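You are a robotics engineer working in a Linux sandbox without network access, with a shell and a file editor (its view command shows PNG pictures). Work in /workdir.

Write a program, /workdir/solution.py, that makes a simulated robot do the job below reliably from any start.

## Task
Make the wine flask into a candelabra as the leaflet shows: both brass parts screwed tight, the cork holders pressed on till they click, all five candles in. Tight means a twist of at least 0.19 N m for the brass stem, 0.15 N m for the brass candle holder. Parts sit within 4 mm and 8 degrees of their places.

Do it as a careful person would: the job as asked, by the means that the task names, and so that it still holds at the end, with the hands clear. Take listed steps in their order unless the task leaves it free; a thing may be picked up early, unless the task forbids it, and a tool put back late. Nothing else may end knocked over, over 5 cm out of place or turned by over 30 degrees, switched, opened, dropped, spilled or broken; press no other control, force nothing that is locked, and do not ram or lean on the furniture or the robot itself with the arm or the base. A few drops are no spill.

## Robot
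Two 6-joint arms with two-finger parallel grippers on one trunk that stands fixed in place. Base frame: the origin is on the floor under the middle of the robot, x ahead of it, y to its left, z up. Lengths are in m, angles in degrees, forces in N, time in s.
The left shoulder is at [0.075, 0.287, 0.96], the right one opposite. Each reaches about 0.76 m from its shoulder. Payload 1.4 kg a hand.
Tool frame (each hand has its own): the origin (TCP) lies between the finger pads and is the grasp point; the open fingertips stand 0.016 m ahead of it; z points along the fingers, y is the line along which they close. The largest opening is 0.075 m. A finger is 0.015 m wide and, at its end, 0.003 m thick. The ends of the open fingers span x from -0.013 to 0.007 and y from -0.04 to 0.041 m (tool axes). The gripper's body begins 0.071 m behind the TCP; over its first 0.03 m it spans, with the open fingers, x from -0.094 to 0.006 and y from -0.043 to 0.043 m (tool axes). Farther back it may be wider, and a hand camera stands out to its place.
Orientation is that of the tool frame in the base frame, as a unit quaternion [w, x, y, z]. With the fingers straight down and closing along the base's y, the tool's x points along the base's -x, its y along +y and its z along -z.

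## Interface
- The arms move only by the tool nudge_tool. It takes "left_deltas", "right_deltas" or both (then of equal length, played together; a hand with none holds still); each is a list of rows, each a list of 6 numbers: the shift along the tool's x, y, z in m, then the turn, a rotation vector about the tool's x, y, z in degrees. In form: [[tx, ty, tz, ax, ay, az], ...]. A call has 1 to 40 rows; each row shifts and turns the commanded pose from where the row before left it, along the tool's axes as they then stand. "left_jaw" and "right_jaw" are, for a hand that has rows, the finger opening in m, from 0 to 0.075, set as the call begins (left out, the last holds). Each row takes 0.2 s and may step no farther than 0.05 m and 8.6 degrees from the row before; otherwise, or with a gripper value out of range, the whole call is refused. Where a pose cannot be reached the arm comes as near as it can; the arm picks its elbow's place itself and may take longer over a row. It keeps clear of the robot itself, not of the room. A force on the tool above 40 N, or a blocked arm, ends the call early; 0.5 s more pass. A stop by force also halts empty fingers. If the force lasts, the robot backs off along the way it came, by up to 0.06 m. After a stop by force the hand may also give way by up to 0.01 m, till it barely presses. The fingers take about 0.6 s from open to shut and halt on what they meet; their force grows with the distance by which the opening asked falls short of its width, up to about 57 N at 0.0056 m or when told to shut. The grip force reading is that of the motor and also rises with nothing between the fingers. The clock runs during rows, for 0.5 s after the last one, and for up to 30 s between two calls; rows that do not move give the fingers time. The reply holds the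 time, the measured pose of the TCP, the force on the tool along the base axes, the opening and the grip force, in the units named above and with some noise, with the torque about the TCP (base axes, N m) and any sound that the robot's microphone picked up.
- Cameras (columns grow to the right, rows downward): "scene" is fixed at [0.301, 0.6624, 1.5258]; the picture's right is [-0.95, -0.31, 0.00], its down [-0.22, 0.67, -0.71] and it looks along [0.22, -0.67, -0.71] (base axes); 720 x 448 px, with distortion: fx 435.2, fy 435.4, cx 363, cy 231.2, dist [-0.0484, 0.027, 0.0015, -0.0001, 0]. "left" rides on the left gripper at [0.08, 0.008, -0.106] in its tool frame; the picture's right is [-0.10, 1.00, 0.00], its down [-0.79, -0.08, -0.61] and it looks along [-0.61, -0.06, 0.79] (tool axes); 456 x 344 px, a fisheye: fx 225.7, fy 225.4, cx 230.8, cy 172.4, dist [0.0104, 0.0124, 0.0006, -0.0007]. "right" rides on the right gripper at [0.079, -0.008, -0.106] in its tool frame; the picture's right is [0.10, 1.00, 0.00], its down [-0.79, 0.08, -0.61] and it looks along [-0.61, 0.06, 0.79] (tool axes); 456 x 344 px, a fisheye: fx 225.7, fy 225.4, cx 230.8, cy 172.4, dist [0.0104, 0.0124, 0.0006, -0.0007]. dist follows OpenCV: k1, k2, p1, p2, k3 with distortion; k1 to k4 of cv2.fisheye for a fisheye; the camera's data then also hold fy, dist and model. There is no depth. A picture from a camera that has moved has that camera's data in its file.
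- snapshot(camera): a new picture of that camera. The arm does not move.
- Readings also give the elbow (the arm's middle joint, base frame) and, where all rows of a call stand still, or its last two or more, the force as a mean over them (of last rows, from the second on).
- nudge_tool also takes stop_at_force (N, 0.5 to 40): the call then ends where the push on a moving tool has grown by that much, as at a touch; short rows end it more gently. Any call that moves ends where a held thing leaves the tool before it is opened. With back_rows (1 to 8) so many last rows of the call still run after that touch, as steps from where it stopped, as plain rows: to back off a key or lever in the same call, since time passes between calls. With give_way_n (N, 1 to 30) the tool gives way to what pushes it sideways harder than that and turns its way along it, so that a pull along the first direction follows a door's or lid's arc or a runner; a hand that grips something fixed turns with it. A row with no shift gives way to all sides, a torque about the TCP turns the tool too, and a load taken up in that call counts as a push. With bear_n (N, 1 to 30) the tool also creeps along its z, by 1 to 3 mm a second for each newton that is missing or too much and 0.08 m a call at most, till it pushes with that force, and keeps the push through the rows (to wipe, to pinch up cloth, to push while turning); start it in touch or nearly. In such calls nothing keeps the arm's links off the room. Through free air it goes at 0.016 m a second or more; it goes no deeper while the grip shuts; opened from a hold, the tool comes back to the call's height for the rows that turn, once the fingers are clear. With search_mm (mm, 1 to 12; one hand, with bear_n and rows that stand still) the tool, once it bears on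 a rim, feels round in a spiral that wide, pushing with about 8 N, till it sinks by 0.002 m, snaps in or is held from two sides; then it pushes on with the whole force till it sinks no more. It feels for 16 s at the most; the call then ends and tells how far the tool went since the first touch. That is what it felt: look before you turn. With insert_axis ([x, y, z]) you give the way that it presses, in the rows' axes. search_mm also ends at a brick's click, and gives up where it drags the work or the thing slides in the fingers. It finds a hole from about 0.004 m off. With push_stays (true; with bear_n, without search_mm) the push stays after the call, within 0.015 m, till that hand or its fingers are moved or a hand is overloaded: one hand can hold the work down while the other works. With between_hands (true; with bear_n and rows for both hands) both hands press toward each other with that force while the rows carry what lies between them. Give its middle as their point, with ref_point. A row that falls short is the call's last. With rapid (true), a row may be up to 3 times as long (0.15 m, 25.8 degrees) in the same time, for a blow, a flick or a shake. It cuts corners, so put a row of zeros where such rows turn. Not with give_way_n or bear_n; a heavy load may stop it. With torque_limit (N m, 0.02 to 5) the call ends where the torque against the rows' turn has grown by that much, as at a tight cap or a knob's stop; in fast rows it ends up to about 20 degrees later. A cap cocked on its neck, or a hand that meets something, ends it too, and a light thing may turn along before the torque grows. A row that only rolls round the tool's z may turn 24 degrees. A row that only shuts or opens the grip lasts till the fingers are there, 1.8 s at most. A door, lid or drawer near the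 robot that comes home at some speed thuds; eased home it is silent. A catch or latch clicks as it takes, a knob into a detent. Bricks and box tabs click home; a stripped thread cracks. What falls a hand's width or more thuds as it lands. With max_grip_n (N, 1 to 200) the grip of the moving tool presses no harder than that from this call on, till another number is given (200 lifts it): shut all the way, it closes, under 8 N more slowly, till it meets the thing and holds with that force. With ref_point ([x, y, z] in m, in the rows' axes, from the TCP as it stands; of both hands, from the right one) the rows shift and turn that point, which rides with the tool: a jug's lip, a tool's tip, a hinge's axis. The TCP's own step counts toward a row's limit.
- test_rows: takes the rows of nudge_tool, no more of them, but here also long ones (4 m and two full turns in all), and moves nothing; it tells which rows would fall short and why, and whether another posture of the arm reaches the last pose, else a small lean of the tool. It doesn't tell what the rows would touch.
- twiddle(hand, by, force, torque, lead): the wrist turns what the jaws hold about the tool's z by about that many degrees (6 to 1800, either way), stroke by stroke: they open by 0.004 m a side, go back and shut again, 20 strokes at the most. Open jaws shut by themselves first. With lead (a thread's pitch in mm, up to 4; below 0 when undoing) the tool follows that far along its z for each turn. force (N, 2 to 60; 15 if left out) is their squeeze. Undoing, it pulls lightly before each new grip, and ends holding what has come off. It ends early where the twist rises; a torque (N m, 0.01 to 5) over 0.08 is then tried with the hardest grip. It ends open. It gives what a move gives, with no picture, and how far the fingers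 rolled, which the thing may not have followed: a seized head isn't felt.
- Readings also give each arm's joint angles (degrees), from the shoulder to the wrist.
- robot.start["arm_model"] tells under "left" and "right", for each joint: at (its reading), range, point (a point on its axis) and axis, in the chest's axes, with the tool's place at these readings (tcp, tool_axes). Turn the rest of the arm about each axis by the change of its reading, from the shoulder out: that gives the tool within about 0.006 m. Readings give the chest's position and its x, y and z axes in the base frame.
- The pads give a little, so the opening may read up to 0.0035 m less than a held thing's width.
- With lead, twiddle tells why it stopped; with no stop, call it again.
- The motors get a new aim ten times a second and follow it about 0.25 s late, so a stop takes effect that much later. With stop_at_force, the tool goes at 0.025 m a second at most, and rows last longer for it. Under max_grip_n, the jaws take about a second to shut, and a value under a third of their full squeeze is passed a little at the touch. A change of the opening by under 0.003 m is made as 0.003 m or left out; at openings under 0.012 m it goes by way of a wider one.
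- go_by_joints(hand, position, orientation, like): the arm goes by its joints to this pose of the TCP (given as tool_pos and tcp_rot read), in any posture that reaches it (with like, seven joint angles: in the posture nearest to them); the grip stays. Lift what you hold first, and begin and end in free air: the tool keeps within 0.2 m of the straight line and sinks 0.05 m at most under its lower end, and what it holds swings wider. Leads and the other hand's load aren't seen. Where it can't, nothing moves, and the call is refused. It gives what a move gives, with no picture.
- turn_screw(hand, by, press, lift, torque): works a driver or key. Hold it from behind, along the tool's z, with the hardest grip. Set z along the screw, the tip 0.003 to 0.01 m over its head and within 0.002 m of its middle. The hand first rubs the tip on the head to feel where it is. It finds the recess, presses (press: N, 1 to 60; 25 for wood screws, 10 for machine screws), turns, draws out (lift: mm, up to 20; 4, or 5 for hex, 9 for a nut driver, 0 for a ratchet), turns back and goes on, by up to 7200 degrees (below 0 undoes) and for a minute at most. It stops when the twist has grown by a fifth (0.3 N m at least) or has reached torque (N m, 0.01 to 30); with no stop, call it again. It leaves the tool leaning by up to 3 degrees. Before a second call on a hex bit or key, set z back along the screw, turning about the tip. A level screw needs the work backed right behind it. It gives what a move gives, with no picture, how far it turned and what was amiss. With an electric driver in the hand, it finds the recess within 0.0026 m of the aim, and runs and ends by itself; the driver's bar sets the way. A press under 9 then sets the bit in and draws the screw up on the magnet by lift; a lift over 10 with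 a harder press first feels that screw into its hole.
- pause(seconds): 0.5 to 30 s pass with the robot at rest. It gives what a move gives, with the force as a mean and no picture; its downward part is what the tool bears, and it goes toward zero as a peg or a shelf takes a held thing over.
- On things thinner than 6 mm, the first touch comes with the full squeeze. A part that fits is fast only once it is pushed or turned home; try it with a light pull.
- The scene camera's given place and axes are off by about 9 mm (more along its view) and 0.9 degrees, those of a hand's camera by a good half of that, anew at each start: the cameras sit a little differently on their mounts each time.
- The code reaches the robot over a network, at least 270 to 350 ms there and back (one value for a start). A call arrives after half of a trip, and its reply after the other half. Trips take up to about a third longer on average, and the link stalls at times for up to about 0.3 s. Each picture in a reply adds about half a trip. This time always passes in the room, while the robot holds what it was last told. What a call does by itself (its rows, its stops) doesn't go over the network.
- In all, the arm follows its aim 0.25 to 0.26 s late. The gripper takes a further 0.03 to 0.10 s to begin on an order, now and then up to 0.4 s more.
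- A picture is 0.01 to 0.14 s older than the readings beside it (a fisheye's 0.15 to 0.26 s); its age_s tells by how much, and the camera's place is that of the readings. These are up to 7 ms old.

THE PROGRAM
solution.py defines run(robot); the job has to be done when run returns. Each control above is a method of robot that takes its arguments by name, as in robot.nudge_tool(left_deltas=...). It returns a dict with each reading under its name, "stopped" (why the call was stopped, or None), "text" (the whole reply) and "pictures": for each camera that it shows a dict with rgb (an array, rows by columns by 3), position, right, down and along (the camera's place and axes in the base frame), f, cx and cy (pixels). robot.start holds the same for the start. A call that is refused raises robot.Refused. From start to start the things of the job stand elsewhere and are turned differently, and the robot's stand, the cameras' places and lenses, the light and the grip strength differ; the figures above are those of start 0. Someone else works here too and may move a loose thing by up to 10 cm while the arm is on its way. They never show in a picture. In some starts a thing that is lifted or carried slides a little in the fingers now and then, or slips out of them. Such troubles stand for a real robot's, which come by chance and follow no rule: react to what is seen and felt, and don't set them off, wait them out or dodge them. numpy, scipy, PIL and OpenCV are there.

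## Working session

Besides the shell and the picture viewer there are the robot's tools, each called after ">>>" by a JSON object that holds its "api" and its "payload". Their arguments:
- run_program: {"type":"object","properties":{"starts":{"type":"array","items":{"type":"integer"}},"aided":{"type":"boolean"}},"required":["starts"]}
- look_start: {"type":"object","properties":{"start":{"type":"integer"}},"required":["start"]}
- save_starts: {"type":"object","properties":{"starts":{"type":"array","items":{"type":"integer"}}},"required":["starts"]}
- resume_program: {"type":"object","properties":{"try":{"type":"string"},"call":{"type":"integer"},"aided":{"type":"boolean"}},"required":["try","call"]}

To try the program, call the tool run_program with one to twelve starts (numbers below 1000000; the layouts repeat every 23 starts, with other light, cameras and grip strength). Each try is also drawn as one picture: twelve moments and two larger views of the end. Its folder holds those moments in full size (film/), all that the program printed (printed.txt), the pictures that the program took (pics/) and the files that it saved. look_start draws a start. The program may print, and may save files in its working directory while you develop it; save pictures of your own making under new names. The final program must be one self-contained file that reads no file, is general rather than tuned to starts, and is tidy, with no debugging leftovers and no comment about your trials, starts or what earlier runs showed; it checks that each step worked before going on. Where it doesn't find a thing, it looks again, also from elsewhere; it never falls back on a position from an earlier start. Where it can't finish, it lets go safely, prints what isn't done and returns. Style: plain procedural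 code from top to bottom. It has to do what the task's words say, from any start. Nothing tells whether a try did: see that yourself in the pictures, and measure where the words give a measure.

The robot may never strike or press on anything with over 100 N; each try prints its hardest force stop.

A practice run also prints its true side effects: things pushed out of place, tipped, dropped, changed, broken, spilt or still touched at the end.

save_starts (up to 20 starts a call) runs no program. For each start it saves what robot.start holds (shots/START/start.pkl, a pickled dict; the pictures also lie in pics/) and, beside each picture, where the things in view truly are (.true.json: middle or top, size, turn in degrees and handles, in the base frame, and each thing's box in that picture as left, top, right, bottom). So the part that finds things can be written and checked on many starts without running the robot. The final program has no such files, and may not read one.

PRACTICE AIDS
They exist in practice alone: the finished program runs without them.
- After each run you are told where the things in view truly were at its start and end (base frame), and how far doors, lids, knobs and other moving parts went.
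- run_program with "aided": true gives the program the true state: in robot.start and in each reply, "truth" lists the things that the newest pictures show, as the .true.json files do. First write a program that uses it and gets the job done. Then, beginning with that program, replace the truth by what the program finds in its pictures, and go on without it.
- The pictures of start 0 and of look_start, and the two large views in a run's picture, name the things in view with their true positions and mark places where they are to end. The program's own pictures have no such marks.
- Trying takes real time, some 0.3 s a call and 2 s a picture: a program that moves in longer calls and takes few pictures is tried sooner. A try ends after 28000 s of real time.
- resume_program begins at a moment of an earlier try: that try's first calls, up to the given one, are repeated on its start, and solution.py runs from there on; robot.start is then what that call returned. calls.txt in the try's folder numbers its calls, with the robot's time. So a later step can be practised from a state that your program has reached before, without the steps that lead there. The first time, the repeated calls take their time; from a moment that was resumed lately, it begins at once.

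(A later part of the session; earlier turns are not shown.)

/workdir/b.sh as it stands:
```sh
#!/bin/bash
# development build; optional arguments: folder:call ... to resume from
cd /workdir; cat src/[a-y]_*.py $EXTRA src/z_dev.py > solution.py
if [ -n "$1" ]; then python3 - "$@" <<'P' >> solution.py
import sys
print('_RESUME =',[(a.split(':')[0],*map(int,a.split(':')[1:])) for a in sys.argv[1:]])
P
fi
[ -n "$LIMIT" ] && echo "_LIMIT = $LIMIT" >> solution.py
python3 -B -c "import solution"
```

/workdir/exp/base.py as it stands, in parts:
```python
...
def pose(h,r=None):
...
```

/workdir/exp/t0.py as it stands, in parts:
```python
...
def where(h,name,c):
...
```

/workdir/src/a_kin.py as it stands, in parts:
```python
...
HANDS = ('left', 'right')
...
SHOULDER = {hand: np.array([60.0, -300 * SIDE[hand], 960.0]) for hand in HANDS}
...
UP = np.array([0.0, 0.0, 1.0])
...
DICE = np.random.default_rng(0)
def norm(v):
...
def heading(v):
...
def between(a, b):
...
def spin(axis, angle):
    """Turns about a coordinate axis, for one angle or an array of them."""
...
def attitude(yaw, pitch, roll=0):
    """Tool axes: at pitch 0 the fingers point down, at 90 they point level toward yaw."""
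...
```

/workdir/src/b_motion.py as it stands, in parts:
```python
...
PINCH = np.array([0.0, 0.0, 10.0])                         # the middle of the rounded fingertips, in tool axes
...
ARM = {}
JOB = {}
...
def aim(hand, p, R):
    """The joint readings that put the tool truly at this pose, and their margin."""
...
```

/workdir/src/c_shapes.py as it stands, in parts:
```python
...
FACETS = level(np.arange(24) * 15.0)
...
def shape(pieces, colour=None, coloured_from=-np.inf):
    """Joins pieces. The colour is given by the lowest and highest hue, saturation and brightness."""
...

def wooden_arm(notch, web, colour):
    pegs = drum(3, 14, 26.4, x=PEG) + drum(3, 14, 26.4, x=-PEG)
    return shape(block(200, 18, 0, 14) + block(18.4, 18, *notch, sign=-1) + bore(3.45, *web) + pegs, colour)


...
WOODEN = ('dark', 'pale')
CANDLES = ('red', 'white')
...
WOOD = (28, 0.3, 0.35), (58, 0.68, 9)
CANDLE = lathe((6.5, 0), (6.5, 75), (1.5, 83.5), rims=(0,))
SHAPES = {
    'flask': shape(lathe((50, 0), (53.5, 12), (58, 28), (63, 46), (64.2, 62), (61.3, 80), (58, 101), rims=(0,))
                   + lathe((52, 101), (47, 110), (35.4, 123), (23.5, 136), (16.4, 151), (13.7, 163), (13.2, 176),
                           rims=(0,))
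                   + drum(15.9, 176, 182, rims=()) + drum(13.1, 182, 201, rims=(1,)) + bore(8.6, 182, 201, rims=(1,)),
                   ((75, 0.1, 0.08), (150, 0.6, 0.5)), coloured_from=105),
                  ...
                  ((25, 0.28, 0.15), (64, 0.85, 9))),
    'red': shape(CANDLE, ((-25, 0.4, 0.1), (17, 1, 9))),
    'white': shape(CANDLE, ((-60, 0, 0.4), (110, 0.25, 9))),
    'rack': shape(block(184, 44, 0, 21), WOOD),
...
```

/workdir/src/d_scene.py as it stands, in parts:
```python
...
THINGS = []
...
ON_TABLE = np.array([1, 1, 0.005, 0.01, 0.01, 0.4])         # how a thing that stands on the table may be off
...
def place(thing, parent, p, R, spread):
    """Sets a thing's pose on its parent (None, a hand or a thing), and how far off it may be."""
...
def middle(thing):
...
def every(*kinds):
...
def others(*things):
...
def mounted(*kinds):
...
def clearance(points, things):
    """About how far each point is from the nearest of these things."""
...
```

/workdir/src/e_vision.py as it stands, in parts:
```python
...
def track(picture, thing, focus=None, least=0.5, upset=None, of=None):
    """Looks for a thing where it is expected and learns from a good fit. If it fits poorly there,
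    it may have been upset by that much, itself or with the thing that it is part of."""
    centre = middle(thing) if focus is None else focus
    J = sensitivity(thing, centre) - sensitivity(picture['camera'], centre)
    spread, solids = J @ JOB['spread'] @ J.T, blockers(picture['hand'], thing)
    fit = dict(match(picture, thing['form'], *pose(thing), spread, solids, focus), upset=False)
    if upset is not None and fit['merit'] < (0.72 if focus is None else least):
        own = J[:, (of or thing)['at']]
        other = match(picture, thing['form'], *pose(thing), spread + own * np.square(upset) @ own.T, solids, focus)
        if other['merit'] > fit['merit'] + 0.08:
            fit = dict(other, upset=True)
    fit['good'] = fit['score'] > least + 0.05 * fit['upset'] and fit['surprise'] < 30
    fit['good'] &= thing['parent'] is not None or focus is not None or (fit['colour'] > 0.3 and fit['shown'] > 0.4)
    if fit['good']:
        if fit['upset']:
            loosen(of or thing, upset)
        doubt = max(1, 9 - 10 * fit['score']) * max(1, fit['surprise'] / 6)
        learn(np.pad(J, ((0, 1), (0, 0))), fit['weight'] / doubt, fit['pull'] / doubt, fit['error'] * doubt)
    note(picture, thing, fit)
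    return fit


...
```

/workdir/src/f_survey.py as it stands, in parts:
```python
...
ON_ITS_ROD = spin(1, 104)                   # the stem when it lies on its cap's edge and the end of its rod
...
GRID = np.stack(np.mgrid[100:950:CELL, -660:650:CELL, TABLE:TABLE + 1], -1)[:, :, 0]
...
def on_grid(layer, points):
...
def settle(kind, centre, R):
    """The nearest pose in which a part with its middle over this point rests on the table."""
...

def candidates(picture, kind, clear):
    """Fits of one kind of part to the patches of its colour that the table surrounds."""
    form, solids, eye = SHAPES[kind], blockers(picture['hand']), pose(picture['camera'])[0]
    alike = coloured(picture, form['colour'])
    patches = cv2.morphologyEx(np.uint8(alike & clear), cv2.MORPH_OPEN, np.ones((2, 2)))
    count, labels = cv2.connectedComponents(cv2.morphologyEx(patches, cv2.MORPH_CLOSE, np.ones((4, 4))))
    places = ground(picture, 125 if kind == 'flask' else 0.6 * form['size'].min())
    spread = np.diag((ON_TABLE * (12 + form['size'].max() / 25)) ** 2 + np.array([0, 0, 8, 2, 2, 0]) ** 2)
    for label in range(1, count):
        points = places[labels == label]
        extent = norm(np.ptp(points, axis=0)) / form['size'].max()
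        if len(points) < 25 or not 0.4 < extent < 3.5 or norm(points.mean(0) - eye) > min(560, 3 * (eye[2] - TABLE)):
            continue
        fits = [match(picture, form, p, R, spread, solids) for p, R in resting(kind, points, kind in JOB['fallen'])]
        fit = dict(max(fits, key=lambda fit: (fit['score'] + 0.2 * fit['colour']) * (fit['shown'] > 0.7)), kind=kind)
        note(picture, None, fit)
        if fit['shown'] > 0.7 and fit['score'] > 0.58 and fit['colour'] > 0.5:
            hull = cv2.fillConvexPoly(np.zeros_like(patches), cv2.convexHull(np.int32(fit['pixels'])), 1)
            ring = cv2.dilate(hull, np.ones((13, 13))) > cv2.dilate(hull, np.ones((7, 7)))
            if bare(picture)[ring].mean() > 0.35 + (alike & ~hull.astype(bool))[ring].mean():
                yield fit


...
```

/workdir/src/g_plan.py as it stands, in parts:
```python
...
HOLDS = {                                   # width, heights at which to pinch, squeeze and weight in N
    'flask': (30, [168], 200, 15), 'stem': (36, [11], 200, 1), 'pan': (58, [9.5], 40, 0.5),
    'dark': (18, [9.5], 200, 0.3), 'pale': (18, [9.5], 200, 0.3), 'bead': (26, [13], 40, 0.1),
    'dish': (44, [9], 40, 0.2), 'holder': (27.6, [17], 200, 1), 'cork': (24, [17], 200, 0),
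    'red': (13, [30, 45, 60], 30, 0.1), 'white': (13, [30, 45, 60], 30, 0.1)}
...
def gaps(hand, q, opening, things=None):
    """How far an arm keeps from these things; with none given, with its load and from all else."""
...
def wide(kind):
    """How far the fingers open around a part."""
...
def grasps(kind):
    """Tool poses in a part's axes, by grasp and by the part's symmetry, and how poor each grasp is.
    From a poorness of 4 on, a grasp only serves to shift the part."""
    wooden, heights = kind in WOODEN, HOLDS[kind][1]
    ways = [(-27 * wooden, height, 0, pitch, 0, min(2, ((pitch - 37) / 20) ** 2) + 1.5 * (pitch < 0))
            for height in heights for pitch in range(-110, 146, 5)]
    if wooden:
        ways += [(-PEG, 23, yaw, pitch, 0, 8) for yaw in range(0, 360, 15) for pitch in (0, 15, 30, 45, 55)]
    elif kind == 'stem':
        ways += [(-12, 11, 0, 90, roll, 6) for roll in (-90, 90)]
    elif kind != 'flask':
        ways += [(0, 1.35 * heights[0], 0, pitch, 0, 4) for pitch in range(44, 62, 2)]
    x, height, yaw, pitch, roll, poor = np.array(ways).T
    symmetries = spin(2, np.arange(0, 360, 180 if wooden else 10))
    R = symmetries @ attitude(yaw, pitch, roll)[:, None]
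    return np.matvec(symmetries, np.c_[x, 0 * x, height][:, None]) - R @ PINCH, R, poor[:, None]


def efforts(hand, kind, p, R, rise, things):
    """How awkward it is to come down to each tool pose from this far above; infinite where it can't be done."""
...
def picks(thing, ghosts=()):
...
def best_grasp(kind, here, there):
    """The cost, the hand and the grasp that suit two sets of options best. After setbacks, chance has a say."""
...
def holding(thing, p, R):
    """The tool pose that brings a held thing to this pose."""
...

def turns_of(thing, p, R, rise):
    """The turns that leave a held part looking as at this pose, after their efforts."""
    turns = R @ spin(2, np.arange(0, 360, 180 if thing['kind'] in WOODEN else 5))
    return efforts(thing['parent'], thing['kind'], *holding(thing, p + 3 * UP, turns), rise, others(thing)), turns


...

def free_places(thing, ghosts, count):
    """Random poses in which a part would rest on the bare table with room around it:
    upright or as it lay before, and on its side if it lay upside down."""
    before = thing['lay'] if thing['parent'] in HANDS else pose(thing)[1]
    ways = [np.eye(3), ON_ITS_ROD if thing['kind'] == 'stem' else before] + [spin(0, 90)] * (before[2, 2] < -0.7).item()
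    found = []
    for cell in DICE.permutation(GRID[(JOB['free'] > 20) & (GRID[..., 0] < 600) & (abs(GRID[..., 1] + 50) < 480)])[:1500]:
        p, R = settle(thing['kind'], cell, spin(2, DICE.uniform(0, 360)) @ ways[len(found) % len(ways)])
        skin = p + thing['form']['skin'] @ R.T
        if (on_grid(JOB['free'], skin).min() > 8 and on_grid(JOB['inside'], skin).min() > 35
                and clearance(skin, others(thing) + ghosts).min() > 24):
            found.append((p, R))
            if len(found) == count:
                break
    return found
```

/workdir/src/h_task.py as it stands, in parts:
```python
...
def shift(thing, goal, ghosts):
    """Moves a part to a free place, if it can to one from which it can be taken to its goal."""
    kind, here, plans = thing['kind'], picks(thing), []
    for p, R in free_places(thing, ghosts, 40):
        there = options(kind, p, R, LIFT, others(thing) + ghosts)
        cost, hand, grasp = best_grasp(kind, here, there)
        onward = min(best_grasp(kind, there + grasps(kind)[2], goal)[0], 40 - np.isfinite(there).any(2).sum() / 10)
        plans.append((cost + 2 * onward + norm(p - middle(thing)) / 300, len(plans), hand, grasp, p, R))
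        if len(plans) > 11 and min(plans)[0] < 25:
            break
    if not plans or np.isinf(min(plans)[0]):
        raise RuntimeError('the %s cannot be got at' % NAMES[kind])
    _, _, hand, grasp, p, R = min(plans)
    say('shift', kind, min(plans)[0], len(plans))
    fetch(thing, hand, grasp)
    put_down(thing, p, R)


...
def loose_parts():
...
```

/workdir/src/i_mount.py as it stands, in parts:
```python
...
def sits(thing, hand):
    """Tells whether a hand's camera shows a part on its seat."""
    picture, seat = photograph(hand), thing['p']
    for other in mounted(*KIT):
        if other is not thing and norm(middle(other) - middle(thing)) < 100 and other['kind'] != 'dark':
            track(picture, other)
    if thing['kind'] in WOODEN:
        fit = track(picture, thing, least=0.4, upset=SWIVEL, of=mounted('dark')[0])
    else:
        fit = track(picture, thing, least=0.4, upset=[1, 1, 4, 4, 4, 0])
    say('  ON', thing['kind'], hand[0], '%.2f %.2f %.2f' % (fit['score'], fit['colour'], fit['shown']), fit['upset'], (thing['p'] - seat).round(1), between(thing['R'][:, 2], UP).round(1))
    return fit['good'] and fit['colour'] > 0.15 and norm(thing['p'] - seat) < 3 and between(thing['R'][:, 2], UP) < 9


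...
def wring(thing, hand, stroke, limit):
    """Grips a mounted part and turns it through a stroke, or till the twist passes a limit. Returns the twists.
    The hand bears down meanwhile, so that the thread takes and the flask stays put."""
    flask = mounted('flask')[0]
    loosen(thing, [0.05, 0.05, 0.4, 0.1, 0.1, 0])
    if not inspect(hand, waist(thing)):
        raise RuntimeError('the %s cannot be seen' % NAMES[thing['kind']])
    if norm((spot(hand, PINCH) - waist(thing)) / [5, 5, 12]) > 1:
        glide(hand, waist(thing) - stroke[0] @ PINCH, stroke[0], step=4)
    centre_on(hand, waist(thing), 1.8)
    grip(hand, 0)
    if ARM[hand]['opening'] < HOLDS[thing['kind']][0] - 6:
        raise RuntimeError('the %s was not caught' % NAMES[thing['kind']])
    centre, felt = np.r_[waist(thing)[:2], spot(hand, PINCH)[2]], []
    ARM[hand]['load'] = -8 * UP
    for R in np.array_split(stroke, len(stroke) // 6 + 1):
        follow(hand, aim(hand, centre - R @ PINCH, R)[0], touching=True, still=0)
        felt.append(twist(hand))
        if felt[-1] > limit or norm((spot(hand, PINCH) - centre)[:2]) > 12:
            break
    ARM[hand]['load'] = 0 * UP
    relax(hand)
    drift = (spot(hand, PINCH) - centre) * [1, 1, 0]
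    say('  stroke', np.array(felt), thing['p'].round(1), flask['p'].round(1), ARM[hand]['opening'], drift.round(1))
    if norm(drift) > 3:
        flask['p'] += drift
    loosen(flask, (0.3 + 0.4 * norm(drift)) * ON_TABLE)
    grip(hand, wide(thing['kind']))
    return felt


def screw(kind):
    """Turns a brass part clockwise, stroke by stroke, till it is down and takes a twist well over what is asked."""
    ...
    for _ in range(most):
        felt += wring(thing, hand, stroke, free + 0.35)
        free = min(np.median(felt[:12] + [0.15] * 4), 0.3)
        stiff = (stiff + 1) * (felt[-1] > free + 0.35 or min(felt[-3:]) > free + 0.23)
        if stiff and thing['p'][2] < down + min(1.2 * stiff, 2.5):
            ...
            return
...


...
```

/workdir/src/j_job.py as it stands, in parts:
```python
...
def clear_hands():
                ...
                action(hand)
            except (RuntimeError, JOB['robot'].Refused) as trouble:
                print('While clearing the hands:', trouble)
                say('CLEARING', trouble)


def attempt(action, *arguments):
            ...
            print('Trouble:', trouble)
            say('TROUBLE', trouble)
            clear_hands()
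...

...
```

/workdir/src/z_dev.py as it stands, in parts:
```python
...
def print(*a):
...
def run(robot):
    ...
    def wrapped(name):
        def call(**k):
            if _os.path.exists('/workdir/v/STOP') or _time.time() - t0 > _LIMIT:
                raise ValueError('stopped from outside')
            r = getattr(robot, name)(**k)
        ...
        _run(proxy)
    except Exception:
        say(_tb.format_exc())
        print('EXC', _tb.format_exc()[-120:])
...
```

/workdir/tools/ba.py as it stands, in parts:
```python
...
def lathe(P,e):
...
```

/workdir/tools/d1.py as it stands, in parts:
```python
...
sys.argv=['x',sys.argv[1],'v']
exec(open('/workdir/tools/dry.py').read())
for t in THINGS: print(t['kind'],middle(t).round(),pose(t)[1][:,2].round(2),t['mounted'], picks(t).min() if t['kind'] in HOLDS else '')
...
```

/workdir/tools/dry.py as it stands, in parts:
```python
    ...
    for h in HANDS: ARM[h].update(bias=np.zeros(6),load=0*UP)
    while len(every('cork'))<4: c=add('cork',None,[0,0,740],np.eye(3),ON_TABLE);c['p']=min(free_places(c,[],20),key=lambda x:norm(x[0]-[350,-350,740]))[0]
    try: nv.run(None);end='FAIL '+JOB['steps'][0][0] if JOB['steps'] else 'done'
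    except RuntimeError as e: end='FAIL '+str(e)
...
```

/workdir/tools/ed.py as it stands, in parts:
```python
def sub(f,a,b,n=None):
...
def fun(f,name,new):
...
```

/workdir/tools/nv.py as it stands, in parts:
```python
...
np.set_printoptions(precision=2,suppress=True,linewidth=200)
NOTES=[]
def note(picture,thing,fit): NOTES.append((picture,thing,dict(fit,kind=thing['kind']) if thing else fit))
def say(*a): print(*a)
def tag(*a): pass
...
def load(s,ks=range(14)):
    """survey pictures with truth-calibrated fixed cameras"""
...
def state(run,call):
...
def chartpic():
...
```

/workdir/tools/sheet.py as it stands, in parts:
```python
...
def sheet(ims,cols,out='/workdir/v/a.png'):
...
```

View /workdir/runs/039_start40/film.png

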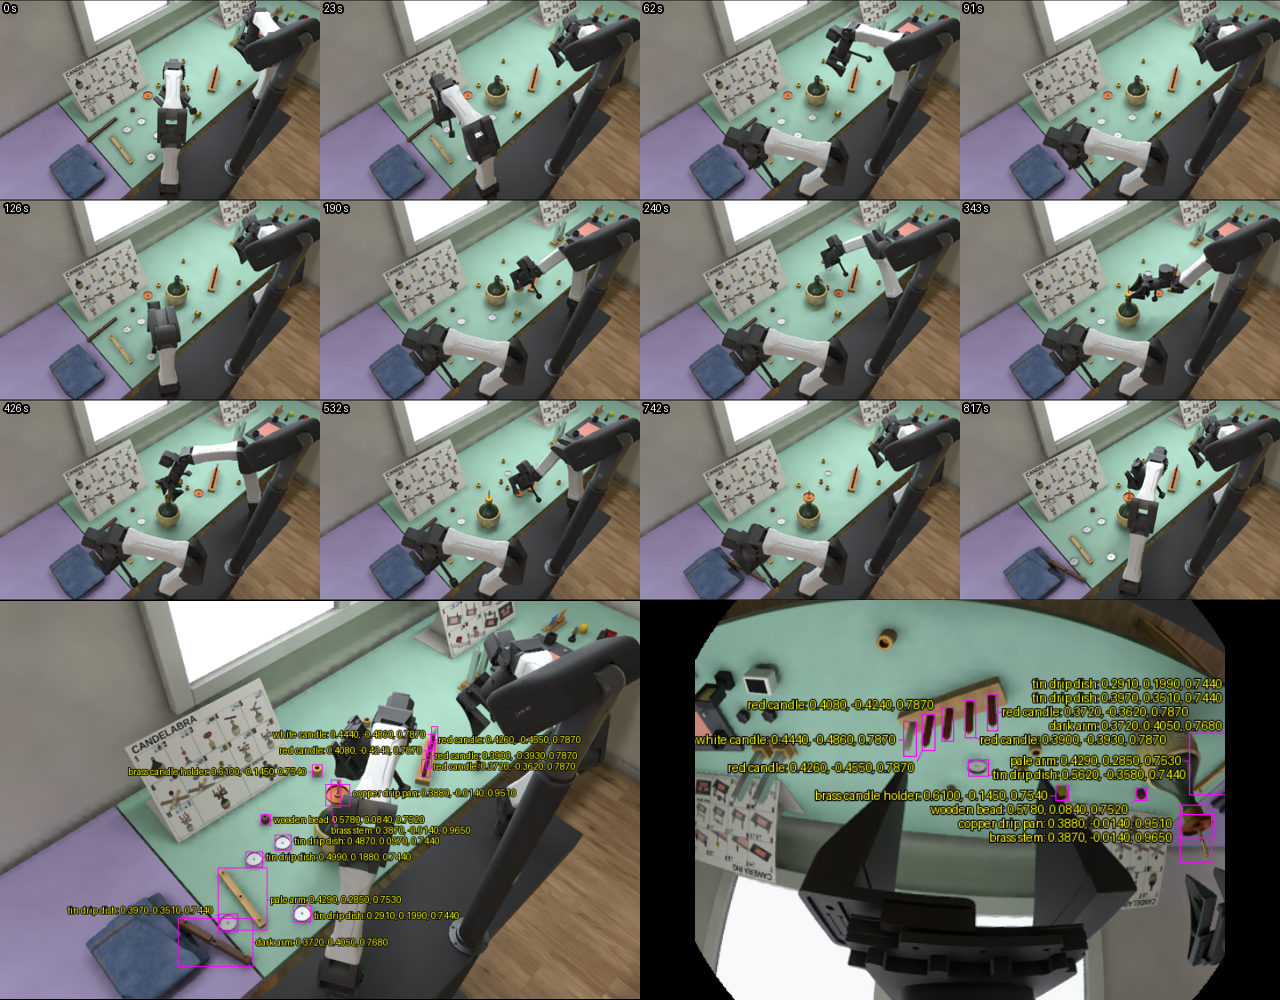

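```bash
cd /workdir && cat tools/ed.py; cat py; cp -r src old/src039 && cat > v/e.py <<'E'
import sys;sys.path.insert(0,'/workdir/tools')
from ed import *
fun('g','grasps','''def grasps(kind):
    """Tool poses in a part's axes, by grasp and by the part's symmetry, and how poor each grasp is.
    From a poorness of 4 on, a grasp only serves to shift the part."""
    wooden, heights = kind in WOODEN, HOLDS[kind][1]
    ways = [(-27 * wooden, height, 0, pitch, min(2, ((pitch - 37) / 20) ** 2) + 1.5 * (pitch < 0))
            for height in heights for pitch in range(-110, 146, 5)]
    if wooden:
        ways += [(x, 9.5, lean, pitch, 4 - x / 50)
                 for x in (-27, -60) for lean in (-22, -12, 12, 22) for pitch in range(-30, 51, 10)]
    elif kind == 'stem':
        ways += [(-12, 11, lean, 90, 6) for lean in (-90, 90)]
    elif kind != 'flask':
        ways += [(0, 1.35 * heights[0], 0, pitch, 4) for pitch in range(44, 62, 2)]
    x, height, lean, pitch, poor = np.array(ways).T
    symmetries = spin(2, np.arange(0, 360, 180 if wooden else 10))
    R = symmetries @ (spin(0, lean) @ attitude(0, pitch))[:, None]
    return np.matvec(symmetries, np.c_[x, 0 * x, height][:, None]) - R @ PINCH, R, poor[:, None]
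''')
E
./py v/e.py; grep -n -B2 -A3 "^def grasps" src/g_plan.py; cat > v/q.py <<'E'
import sys;sys.path.insert(0,'/workdir/tools')
from nv import *
for s in range(23):
    a,j,t=pickle.load(open('/workdir/v/scene%d.pkl'%s,'rb'));ARM.update(a);JOB.clear();JOB.update(j,surveyed=True);THINGS[:]=t
    out=[]
    for th in every('dark','pale','pan'):
        c=picks(th);poor=grasps(th['kind'])[2]
        i=np.unravel_index(c.argmin(),c.shape);R=grasps(th['kind'])[1][i[1:]]
        out.append('%s %s best %.1f plain %.1f lean %.0f pitch %.0f |'%(th['kind'],middle(th)[:2].round(),c.min(),(c+np.where(poor<4,0,np.inf)).min(),np.degrees(np.arcsin(R[2,1])),between(R[:,2],-UP)))
    print(s,*out,[ (th['kind'],middle(th)[:2].round().tolist(),round(float(picks(th).min()))) for th in loose_parts() if picks(th).min()>12 and th['kind'] not in('dark','pale','pan')])
E
./py v/q.py
```

```text
def sub(f,a,b,n=None):
    import glob
    f=glob.glob('/workdir/src/%s_*'%f)[0] if len(f)==1 else f
    s=open(f).read();assert a in s,(f,a);assert n is not None or s.count(a)==1,(f,a,s.count(a));open(f,'w').write(s.replace(a,b))
def fun(f,name,new):
    import glob,re
    f=glob.glob('/workdir/src/%s_*'%f)[0];s=open(f).read()
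    m=re.search(r'^def %s\(.*?(?=^\S|\Z)'%name,s,re.S|re.M);assert m,name
    open(f,'w').write(s[:m.start()]+(new.strip('\n')+'\n\n\n' if new else '')+s[m.end():])
#!/bin/bash
rm -f /workdir/v/a.png; PYTHONPATH=$PYTHONPATH:/workdir/tools:/workdir OPENBLAS_NUM_THREADS=1 python3 "$@"
159-
160-@cache
161:def grasps(kind):
162-    """Tool poses in a part's axes, by grasp and by the part's symmetry, and how poor each grasp is.
163-    From a poorness of 4 on, a grasp only serves to shift the part."""
164-    wooden, heights = kind in WOODEN, HOLDS[kind][1]Traceback (most recent call last):
  File "/workdir/v/q.py", line 10, in <module>
    print(s,*out,[ (th['kind'],middle(th)[:2].round().tolist(),round(float(picks(th).min()))) for th in loose_parts() if picks(th).min()>12 and th['kind'] not in('dark','pale','pan')])
                                                               ~~~~~^^^^^^^^^^^^^^^^^^^^^^^^
OverflowError: cannot convert float infinity to integer
```

```bash
cd /workdir && sed -i 's/round(float(picks(th).min()))/round(float(picks(th).min()),0)/' v/q.py && ./py v/q.py | sed 's/\. */ /g;s/best/b/g;s/plain/p/g;s/lean/l/g;s/pitch/t/g' 
```

```text
0 pale [489 313 ] b 1 8 p 1 8 l 0 t 35 | pan [ 383 -110 ] b 2 3 p 2 3 l 0 t 35 | dark [687 229 ] b inf p inf l 0 t 110 | [('cork', [738 0, -121 0], inf)]
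1 pale [378 258 ] b 4 9 p 4 9 l 0 t 20 | dark [300 486 ] b 4 3 p 4 3 l 0 t 25 | pan [540 -52 ] b 2 4 p 2 4 l 0 t 40 | []
2 pan [474 197 ] b 1 8 p 1 8 l 0 t 35 | pale [548 270 ] b 4 8 p 4 8 l 0 t 25 | dark [613 255 ] b inf p inf l 0 t 110 | [('dish', [617 0, -5 0], inf), ('cork', [774 0, -326 0], inf)]
3 pale [419 159 ] b 3 6 p 3 6 l 0 t 30 | dark [425 385 ] b 2 2 p 2 2 l 0 t 35 | pan [620 104 ] b 1 9 p 1 9 l 0 t 40 | []
4 pale [430 185 ] b 3 6 p 3 6 l 0 t 40 | dark [438 368 ] b 1 9 p 1 9 l 0 t 35 | pan [249 -50 ] b 6 7 p 6 7 l 0 t 50 | []
5 pale [434 107 ] b 3 2 p 3 2 l 0 t 30 | pan [358 163 ] b 2 2 p 2 2 l 0 t 35 | dark [497 98 ] b 3 2 p 3 2 l 0 t 35 | []
6 pale [535 83 ] b 2 8 p 2 8 l 0 t 35 | dark [669 178 ] b inf p inf l 0 t 110 | pan [669 -17 ] b 10 8 p 14 9 l 0 t 52 | []
7 pale [330 383 ] b 3 8 p 3 8 l 0 t 0 | dark [571 228 ] b 8 5 p 8 5 l 0 t 20 | pan [543 -82 ] b 7 9 p inf l 0 t 52 | []
8 dark [413 472 ] b 2 8 p 2 8 l 0 t 30 | pale [551 323 ] b 1 9 p 1 9 l 0 t 35 | pan [632 25 ] b inf p inf l 0 t 110 | []
9 pale [675 130 ] b inf p inf l 0 t 110 | pan [459 43 ] b 2 2 p 2 2 l 0 t 35 | dark [607 227 ] b inf p inf l 0 t 110 | []
10 pale [407 295 ] b 4 3 p 4 3 l 0 t 25 | dark [527 163 ] b 2 8 p 2 8 l 0 t 35 | pan [ 292 -162 ] b 3 0 p 3 0 l 0 t 30 | []
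11 pale [490 317 ] b 4 0 p 4 0 l 0 t 25 | pan [ 444 -259 ] b 1 7 p 1 7 l 0 t 35 | dark [567 278 ] b 5 6 p 5 6 l 0 t 15 | [('dish', [585 0, -96 0], inf)]
12 pale [499 297 ] b 4 8 p 4 8 l 0 t 25 | pan [490 65 ] b 2 3 p 2 3 l 0 t 40 | dark [557 263 ] b 4 3 p 4 3 l 0 t 25 | []
13 dark [622 113 ] b inf p inf l 0 t 110 | pan [539 52 ] b 2 0 p 2 0 l 0 t 40 | pale [527 240 ] b 4 4 p 4 4 l 0 t 25 | []
14 pale [462 49 ] b 3 0 p 3 0 l 0 t 30 | dark [582 209 ] b inf p inf l 0 t 110 | pan [628 -92 ] b inf p inf l 0 t 110 | [('cork', [529 0, -205 0], inf)]
15 dark [396 176 ] b 4 0 p 4 0 l 0 t 45 | pale [539 154 ] b 3 6 p 3 6 l 0 t 50 | pan [ 603 -324 ] b 1 6 p 1 6 l 0 t 40 | []
16 pale [508 293 ] b 4 7 p 4 7 l 0 t 25 | dark [563 261 ] b 4 6 p 4 6 l 0 t 25 | pan [348 172 ] b 2 2 p 2 2 l 0 t 35 | []
17 pale [441 282 ] b 1 8 p 1 8 l 0 t 35 | dark [603 278 ] b inf p inf l 0 t 110 | pan [607 -59 ] b 2 6 p 2 6 l 0 t 40 | []
18 pale [526 212 ] b 3 3 p 3 3 l 0 t 30 | dark [628 218 ] b inf p inf l 0 t 110 | pan [649 18 ] b 2 4 p 2 4 l 0 t 45 | []
19 pale [383 159 ] b 3 3 p 3 3 l 0 t 30 | pan [ 297 -150 ] b 3 0 p 3 0 l 0 t 35 | dark [556 268 ] b 4 4 p 4 4 l 0 t 25 | [('cork', [553 0, -69 0], inf)]
20 pale [478 297 ] b 3 9 p 3 9 l 0 t 25 | pan [526 118 ] b 1 9 p 1 9 l 0 t 35 | dark [593 381 ] b 2 8 p 2 8 l 0 t 35 | []
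21 pale [486 379 ] b 1 8 p 1 8 l 0 t 35 | dark [568 165 ] b 3 6 p 3 6 l 0 t 30 | pan [ 674 -129 ] b 2 1 p 2 1 l 0 t 45 | []
22 pale [432 138 ] b 3 7 p 3 7 l 0 t 30 | dark [519 266 ] b 3 6 p 3 6 l 0 t 30 | pan [550 -42 ] b 2 5 p 2 5 l 0 t 40 | []
```

```bash
cd /workdir && cp old/src039/g_plan.py src/g_plan.py; for s in 0 13 14 16 22 5 9; do grep -A16 "shift \(dark\|pale\)" runs/037_start$s/say.txt | grep "shift\|got\|hold\|TROUBLE" | cut -d' ' -f2- | tr -s ' ' | cut -c1-34 | tr '\n' ';'; echo; done; cat > v/q.py <<'E'
from nv import *
ims=[]
for s in (5,15,27,30,31,33,34,35,40,41,42,44):
    state('39_%d'%s,283 if s==40 else 160);im=chartpic()
    if s==40: cv2.circle(im,(int((650-415)/5*1.3),int((950-380)/5*1.3)),3,(255,0,0),-1)
    cv2.putText(im,str(s),(3,12),0,.45,(255,255,0));ims.append(im)
sheet(ims,4)
E
./py v/q.py
```

```text
shift dark 23.01 17; got 4.30 [ 1.1 0.1 -0.5]; hold l 0.63 1 False [ 32.6 -82.9 ; hold l 0.67 0 False [ 32.5 -82.8 ; hold l 0.69 0 False [ 32.5 -82.8 ; got 16.90 [ 1.1 -0.3 0.8]; hold r 0.65 1 False [-14. 0.1 35.;
shift dark 22.77 12; got 4.60 [ 1.1 -0.1 -0.1]; hold l 0.62 1 False [ 59.8 -61.1 ; hold l 0.64 1 False [ 59.9 -61. -; hold l 0.63 1 False [ 59.9 -61.1 ;
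shift pale 9.79 12; got 16.90 [ 0.8 -0.1 0.1]; hold l 0.72 1 False [-18. -0.1 32; hold l 0.73 0 False [-18. -0.2 32; hold l 0.72 1 False [-18.1 -0.2 3;shift dish 9.40 12; got 42.50 [ 0.3 -1. -0.9]; hold r 0.58 6 False [ 3.3 0.2 18.;
shift pale 12.54 12; got 17.10 [ 0.6 0.1 -0.6]; hold l 0.68 0 False [-16.8 -0.1 3; hold l 0.70 0 False [-16.9 -0.1 3; hold l 0.70 0 False [-17. -0.1 33;
shift pale 12.41 12; got 16.90 [-0.1 -1.1 -0.2]; hold r 0.75 0 False [-23.4 0.1 28; hold r 0.76 0 False [-23.4 0.1 28; hold r 0.77 1 False [-23.4 0.1 28;shift dish 12.72 12;shift pale 13.72 12; got 16.90 [ 0.5 -0.3 1.1]; hold r 0.71 1 False [-15.6 -0. 33; hold r 0.70 0 False [-15.6 -0. 33; hold r 0.69 1 False [-15.7 0. 33.;
shift pale 9.32 12; got 16.90 [1. 0.5 0.6]; hold l 0.69 1 False [-18.4 -0. 32; hold l 0.71 0 False [-18.4 -0.1 3; hold l 0.72 1 False [-18.5 -0.1 3;shift dish 10.00 12; got 42.30 [0.5 0.3 0.4];
shift dark 22.25 17; got 0.00 [-0.3 3.2 -2.2];TROUBLE the dark arm was not caugh;shift dark 23.91 12; got 4.60 [ 0.3 -0.4 -0.5]; hold l 0.58 1 False [ 48.5 -74.2 ; hold l 0.63 2 False [ 48.6 -74.2 ; hold l 0.62 1 False [ 48.6 -74.3 ; got 17.10 [-0.5 -0.2 -1.1]; hold l 0.69 1 False [-18. -0. 33.;shift pale 24.22 13; got 4.60 [-0.1 0.3 -0.2]; hold l 0.76 3 False [-16.3 -74.2 ; hold l 0.72 3 False [-16.5 -74.3 ; hold l 0.69 3 False [-16.7 -74.3 ; got 17.10 [-0. 0.5 0.3]; hold l 0.73 0 False [-18.3 -0.1 3;
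```

View /workdir/v/a.png

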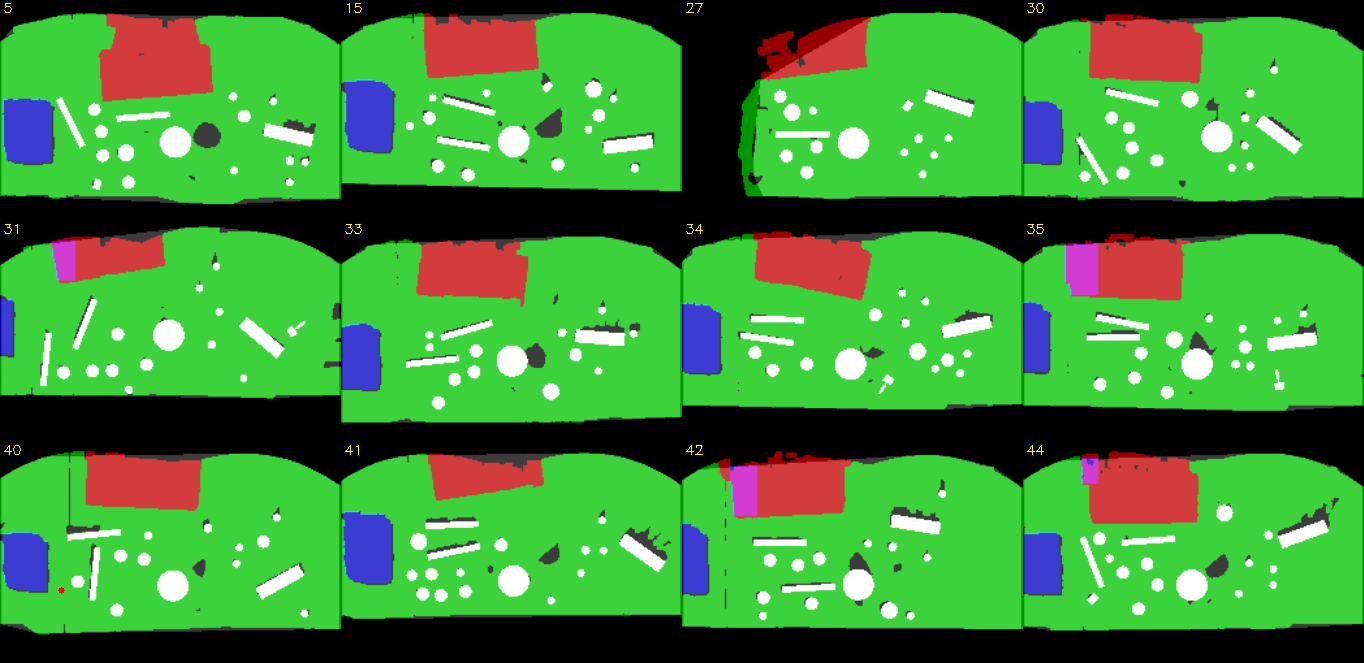

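```bash
cd /workdir && cat > v/q.py <<'E'
from nv import *
ims=[]
for s in (2,0):
    a,j,t=pickle.load(open('/workdir/v/scene%d.pkl'%s,'rb'));ARM.update(a);JOB.clear();JOB.update(j,surveyed=True);THINGS[:]=t
    print([(t['kind'],middle(t)[:2].round().tolist()) for t in every('cork','rack','flask')],heading(every('rack')[0]['R'][:,0]),ARM['right']['errors'][18:23]);ims.append(cv2.resize(chartpic(),None,fx=1.5,fy=1.5))
sheet(ims,2)
r=[]
for s in range(23):
    a,j,t=pickle.load(open('/workdir/v/scene%d.pkl'%s,'rb'));ARM.update(a);THINGS[:]=t
    r+=[(round(min(norm((middle(t)-S)[:2]) for S in SHOULDER.values())),s,t['kind']) for t in THINGS]
print(sorted(r)[-12:])
E
./py v/q.py; ls shots; ls shots/2/pics 2>/dev/null
```

```text
[('cork', [389.0, -92.0]), ('flask', [517.0, -46.0]), ('rack', [574.0, -290.0]), ('cork', [416.0, -386.0]), ('cork', [493.0, -430.0]), ('cork', [774.0, -326.0])] 72.2906636112931 [-0.74 -0.36  0.12 -0.16 -0.24]
[('cork', [512.0, -260.0]), ('cork', [738.0, -121.0]), ('rack', [555.0, -390.0]), ('cork', [397.0, -373.0]), ('cork', [670.0, -508.0]), ('flask', [575.0, -153.0])] 53.87334711383841 [-1.09 -0.06 -0.42 -0.14 -0.43]
[(632, 6, 'holder'), (635, 8, 'pan'), (637, 21, 'pan'), (638, 9, 'pale'), (645, 0, 'cork'), (653, 14, 'stem'), (653, 18, 'pan'), (656, 8, 'cork'), (672, 6, 'pan'), (687, 19, 'cork'), (701, 0, 'cork'), (715, 2, 'cork')]
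0
1
10
11
12
13
14
15
16
17
18
19
2
20
21
22
23
24
3
4
46
5
6
7
8
9
000_left.json
000_left.png
000_left.true.json
000_right.json
000_right.png
000_right.true.json
000_scene.json
000_scene.png
000_scene.true.json
```

View /workdir/v/a.png

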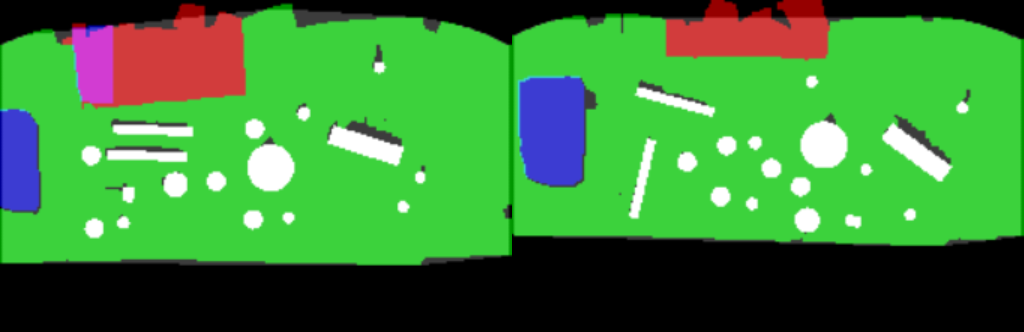

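```bash
cd /workdir && cat > v/q.py <<'E'
from nv import *
a,j,t=pickle.load(open('/workdir/v/scene2.pkl','rb'));ARM.update(a);JOB.clear();JOB.update(j,surveyed=True);THINGS[:]=t
c=max(every('cork'),key=lambda t:t['p'][0]);print(ARM['right']['errors'][:6])
for x,h in ((0,23),(-3,26),(-3,28)):
  for pitch in (52,54,56,58,60,62):
    R=attitude(heading(c['p']-SHOULDER['right']),pitch);out=[]
    for rise in (0,4,50):
        p=c['p']+[x,0,h+rise]-R@PINCH;q,m=aim('right',p,R);out+=[m,gaps('right',q[None],48,others(c))[0]]
    print(x,h,pitch,np.round(out,1),q.round())
E
./py v/q.py
```

```text
[ 0.48 -0.11 -0.31 -0.94  0.03 -0.91]
0 23 52 [-17.3   4.4 -17.3   6.6 -18.6  16.4] [-2. 85. 15. 29. 90.  1.]
0 23 54 [-12.3   8.  -12.3   9.2 -13.1  22.4] [-2. 86. 15. 27. 90.  1.]
0 23 56 [ 2.5  3.1  2.8  7.1  1.6 26.1] [-2. 81. 26. 18. 90.  1.]
0 23 58 [11.2 -2.3 11.4  1.7 11.4 26.2] [-2. 77. 36. 10. 90.  1.]
0 23 60 [16.9 -7.7 17.2 -3.7 17.8 26.5] [-2. 74. 42.  4. 90.  1.]
0 23 62 [ 21.4 -13.1  21.6  -9.1  22.7  26.8] [-2. 73. 47. -1. 90.  1.]
-3 26 52 [-14.9   6.  -14.9   8.5 -16.4  16.2] [-2. 85. 15. 30. 90.  1.]
-3 26 54 [ -8.    8.8  -7.2  10.3 -11.   22.3] [-2. 85. 15. 27. 90.  1.]
-3 26 56 [ 7.7  6.1  7.9  8.4  6.7 23.4] [-2. 78. 31. 16. 90.  1.]
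-3 26 58 [14.7  0.7 14.9  4.7 14.6 23.5] [-2. 75. 39.  9. 90.  1.]
-3 26 60 [19.8 -4.7 20.  -0.7 20.3 23.8] [-2. 73. 45.  3. 90.  1.]
-3 26 62 [ 23.9 -10.1  24.2  -6.1  24.9  24.3] [-2. 71. 49. -2. 90.  1.]
-3 28 52 [-14.9   7.2 -14.9   9.9 -16.5  16.1] [-2. 85. 15. 30. 90.  1.]
-3 28 54 [ -7.6   9.5  -7.   11.2 -11.1  22.1] [-2. 85. 15. 27. 90.  1.]
-3 28 56 [ 7.8  7.9  8.   9.   6.5 23.4] [-2. 78. 31. 16. 90.  1.]
-3 28 58 [14.8  2.7 15.   6.7 14.5 23.5] [-2. 75. 39.  9. 90.  1.]
-3 28 60 [19.9 -2.7 20.1  1.3 20.3 23.8] [-2. 72. 45.  4. 90.  1.]
-3 28 62 [24.  -8.1 24.3 -4.1 24.9 24.3] [-2. 71. 49. -1. 90.  1.]
```

```bash
cd /workdir && cat > v/e.py <<'E'
from ed import *
sub('g',"""        ways += [(0, 1.35 * heights[0], 0, pitch, 0, 4) for pitch in range(44, 62, 2)]
""","""        top = SHAPES[kind]['size'][2]
        for pitch in range(44, 62, 2):
            ways += [(0, 1.35 * heights[0], 0, pitch, 0, 4), (-3, min(1.55 * heights[0], top + 3), 0, pitch, 0, 7)]
        ways += [(0, top - heights[0], 0, pitch, 0, 4) for pitch in range(125, 160, 5)]
""")
fun('g','efforts','''def efforts(hand, kind, p, R, rise, things, least=4):
    """How awkward it is to come down to each tool pose from this far above;
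    infinite where it is out of reach or leaves less than the least gap."""
    cost = np.where(abs(R[..., 2, 1]) < 0.4, (R[..., 2, 1] / 0.15) ** 2, np.inf)
    for height, opening in ((4, wide(kind)), (rise, wide(kind)), (rise / 3, HOLDS[kind][0])):
        ok = np.isfinite(cost)
        q, margin = aim(hand, p[ok] + height * UP, R[ok])
        gap, reached = np.full(len(q), -99.0), margin > max(least, 1)
        gap[reached] = gaps(hand, q[reached], opening, things)
        strain = 5 / margin.clip(1) + ((q[:, 4] - 90) / 90) ** 2 + (q[:, 5] / 120) ** 2 + (q[:, 0] / 70) ** 2
        strain += (q[:, 0] - 48).clip(0) ** 2 / 30 + (50 - q[:, 2]).clip(0) ** 2 / 80
        cost[ok] += np.where(gap > least, strain + 6 / gap.clip(1) - gap.clip(None, 0), np.inf)
    return cost
''')
fun('g','turns_of','''def turns_of(thing, p, R, rise):
    """The turns that leave a held part looking as at this pose, after their efforts."""
    turns = R @ spin(2, np.arange(0, 360, 180 if thing['kind'] in WOODEN else 5))
    return efforts(thing['parent'], thing['kind'], *holding(thing, p + 3 * UP, turns), rise, others(thing), -6), turns
''')
fun('g','free_places','''def free_places(thing, ghosts, count):
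    """Random poses in which a part would rest on the bare table, the roomiest first: upright, as it lies or lay,
    on its side if that is upside down, and as it hangs in fingers that point down."""
    before = thing['lay'] if thing['parent'] in HANDS else pose(thing)[1]
    ways = [np.eye(3), ON_ITS_ROD if thing['kind'] == 'stem' else before] + [spin(0, 90)] * 3 * (before[2, 2] < -0.7).item()
    ways += [attitude(0, 10) @ thing['R']] * (thing['parent'] in HANDS)
    found = []
    for cell in DICE.permutation(GRID[(JOB['free'] > 20) & (GRID[..., 0] < 600) & (abs(GRID[..., 1] + 50) < 480)])[:2500]:
        p, R = settle(thing['kind'], cell, spin(2, DICE.uniform(0, 360)) @ ways[len(found) % len(ways)])
        skin = p + thing['form']['skin'] @ R.T
        margin = min(on_grid(JOB['free'], skin).min() - 8, on_grid(JOB['inside'], skin).min() - 35, 25)
        if margin > 0 and (margin := min(margin, clearance(skin, others(thing) + ghosts).min() - 24)) > 0:
            found.append((-margin, len(found), p, R))
            if len(found) == 2 * count:
                break
    return [(p, R) for _, _, p, R in sorted(found)[:count]]
''')
sub('f',"""        fit = dict(max(fits, key=lambda fit: (fit['score'] + 0.2 * fit['colour']) * (fit['shown'] > 0.7)), kind=kind)
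""","""        fit = dict(max(fits, key=likeness), kind=kind)
""")
sub('f','''def candidates(''','''def likeness(fit):
    """Ranks a fit. A part that is upside down hides its hollow, so its outline fits more easily."""
    return fit['shown'] > 0.7 and fit['score'] + 0.2 * fit['colour'] - 0.15 * (fit['R'][2, 2] < -0.7)


def candidates(''')
sub('i',"of=mounted('dark')[0])","of=(mounted('dark') + [thing])[0])")
sub('i',"""    \"\"\"Grips a mounted part and turns it through a stroke, or till the twist passes a limit. Returns the twists.
    The hand bears down meanwhile, so that the thread takes and the flask stays put.\"\"\"""","""    \"\"\"Grips a mounted part and turns it through a stroke, or till the twist passes a limit. The hand bears down,
    so that the thread takes and the flask stays put. Returns the twists, and how far the flask was dragged.\"\"\"""")
sub('i',"centre)[:2]) > 12:","centre)[:2]) > 9:")
sub('i',"    return felt\n","    return felt, norm(drift)\n")
sub('i',"""        felt += wring(thing, hand, stroke, free + 0.35)
""","""        twists, dragged = wring(thing, hand, stroke, free + 0.35)
        felt += twists
""")
sub('i',"(felt[-1] > free + 0.35 or min(felt[-3:]) > free + 0.23)","(max(twists) > free + (0.2 if dragged > 5 else 0.35) or min(felt[-3:]) > free + 0.23)")
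sub('j',"except (RuntimeError, JOB['robot'].Refused) as trouble:","except Exception as trouble:",0)
sub('j',"say('TROUBLE', trouble)","say('TROUBLE', trouble, '' if isinstance(trouble, RuntimeError) else _tb.format_exc())")
sub('j',"say('CLEARING', trouble)","say('CLEARING', trouble, '' if isinstance(trouble, RuntimeError) else _tb.format_exc())")
sub('z',"raise ValueError('stopped from outside')","raise KeyboardInterrupt('stopped from outside')")
sub('z',"    except Exception:\n        say(_tb","    except (Exception, KeyboardInterrupt):\n        say(_tb")
sub('/workdir/tools/nv.py',"NOTES=[]\n","NOTES=[]\nimport traceback as _tb\n")
# candles: colour near the ends
sub('c',"""def wooden_arm(""",'''def candle(colour):
    """Its colour is checked most near its ends, whose short edges are easily mistaken for others."""
    heights = np.array([1.5, 2.5, 3.5, 5, 7, 9, 18, 28, 38, 48, 58, 66, 70, 72, 74, 76])
    core = (heights[:, None, None] * UP + 4 * FACETS[::6]).reshape(-1, 3)
    return dict(shape(lathe((6.5, 0), (6.5, 75), (1.5, 83.5), rims=(0,)), colour), core=core)


def wooden_arm(''')
sub('c',"CANDLE = lathe((6.5, 0), (6.5, 75), (1.5, 83.5), rims=(0,))\n","")
sub('c',"shape(CANDLE, ((-25, 0.4, 0.1), (17, 1, 9)))","candle(((-25, 0.4, 0.1), (17, 1, 9)))")
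sub('c',"shape(CANDLE, ((-60, 0, 0.4), (110, 0.25, 9)))","candle(((-60, 0, 0.4), (110, 0.25, 9)))")
sub('c',"def candle(","def taper(");sub('c',": candle(",": taper(",0)
sub('e',"if other['merit'] > fit['merit'] + 0.08:","if other['merit'] > fit['merit'] + 0.08 + 0.5 * max(fit['colour'] - other['colour'], 0):")
E
./py v/e.py && ./b.sh && (timeout 550 ./py tools/dry.py "[2,17]" & timeout 550 ./py tools/dry.py "[8,9]"; wait)
```

```text
8 done cpu 74 robot 1203 ['[400. -30. 740.] from [510.  -0. 740.]'] shifts stem stem set() angle 25 max bring 8 watch [6.0, 8.0, 9.0] slow 1
2 done cpu 86 robot 1256 ['[400.  10. 740.] from [517. -46. 740.]'] shifts cork dish dark cork set() angle 25 max bring 9 watch [6.0, 8.0, 9.0] slow 0
9 done cpu 86 robot 1287 ['[400.   0. 740.] from [517. -97. 740.]'] shifts cork pan bead dark pale set() angle 53 max bring 7 watch [6.0, 8.0, 9.0] slow 2
17 done cpu 82 robot 1257 ['[400. -20. 740.] from [ 468. -156.  740.]'] shifts dish pan dish dark set() angle 21 max bring 9 watch [6.0, 8.0, 9.0] slow 1
```

```bash
cd /workdir && cat > v/e.py <<'E'
from ed import *
sub('/workdir/tools/dry.py',"    try: nv.run(None)","""    for item in os.environ.get('FLIP','').split():
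        k,a=item.split(':');t=[t for t in every(k) if not t.get('flipped')][0];t['flipped']=1
        c=middle(t) if k not in CANDLES else free_places(t,[],3)[0][0]
        place(t,None,*settle(k,c,(t['R'] if k in WOODEN else spin(2,DICE.uniform(0,360)))@spin(0,float(a))),ON_TABLE)
    try: nv.run(None)""")
E
./py v/e.py; (FLIP="pan:180 bead:90 dish:180 holder:90 cork:180 red:90" timeout 570 ./py tools/dry.py "[3,10]" & FLIP="pan:180 bead:180 dish:180 holder:180 cork:90 white:90" timeout 570 ./py tools/dry.py "[12,21]"; wait)
```

```text
3 FAIL put the copper pan on cpu 59 robot 347 ['[400. -20. 740.] from [455. -55. 740.]'] shifts cork dish {'TROUBLE the copper pan cannot be got at '} angle 25 max bring 6 watch [5.0] slow 0
10 done cpu 79 robot 1387 ['[410. -10. 740.] from [413. -94. 740.]'] shifts dish cork dish pan bead dish cork set() angle 81 max bring 12 watch [6.0, 8.0, 9.0] slow 0
12 FAIL put the bead on cpu 204 robot 1697 ['[400. -20. 740.] from [468. -51. 740.]'] shifts dish stem bead pan pan bead bead bead bead bead bead bead bead bead bead bead bead bead bead bead bead bead bead bead bead bead bead bead bead bead bead bead bead bead bead bead bead bead bead bead {'TROUBLE no way was found to bring the bead '} angle 25 max bring 10 watch [5.0, 8.0, 9.0] slow 0
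21 FAIL put the copper pan on cpu 69 robot 513 ['[390. -30. 740.] from [472. -95. 740.]'] shifts dish cork white dish bead stem {'TROUBLE the copper pan cannot be got at '} angle 16 max bring 6 watch [5.0] slow 0
```

```bash
cd /workdir && cat > v/e.py <<'E'
from ed import *
sub('g',"""        ways += [(0, top - heights[0], 0, pitch, 0, 4) for pitch in range(125, 160, 5)]
""","""        ways += [(x, top - z, 0, 180 - pitch, 0, 4 + poor) for x, z, _, pitch, _, poor in ways if 15 < pitch < 62]
""")
sub('g',"    elif kind != 'flask':\n        top","    elif kind not in ('flask', *CANDLES):\n        top")
sub('h',"""        onward = min(best_grasp(kind, there + grasps(kind)[2], goal)[0], 40 - np.isfinite(there).any(2).sum() / 10)
""","""        onward = best_grasp(kind, there + grasps(kind)[2], goal)[0]
        onward = min(onward, 45 - 5 * R[2, 2] - np.isfinite(there).any(2).sum() / 20)
""")
E
./py v/e.py; (FLIP="pan:180 bead:90 dish:180 holder:90 cork:180 red:90" timeout 570 ./py tools/dry.py "[3,13]" & FLIP="pan:180 bead:90 dish:180 holder:180 cork:90 white:90" timeout 570 ./py tools/dry.py "[12,21]"; wait)
```

```text
3 FAIL put the copper pan on cpu 67 robot 379 ['[400. -20. 740.] from [455. -55. 740.]'] shifts cork dish cork {'TROUBLE the copper pan cannot be got at '} angle 25 max bring 6 watch [5.0] slow 0
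12 done cpu 92 robot 1414 ['[400. -20. 740.] from [468. -51. 740.]'] shifts dish stem bead pan pan holder dish cork set() angle 25 max bring 10 watch [6.0, 8.0, 9.0] slow 0
13 done cpu 88 robot 1508 ['[400. -10. 740.] from [459. -61. 740.]'] shifts holder stem stem pan pan dark bead holder dish cork set() angle 20 max bring 9 watch [6.0, 8.0, 9.0] slow 0
21 FAIL put the copper pan on cpu 73 robot 443 ['[410.  10. 740.] from [472. -95. 740.]'] shifts dish bead cork dish {'TROUBLE the copper pan cannot be got at '} angle 58 max bring 11 watch [5.0] slow 0
```

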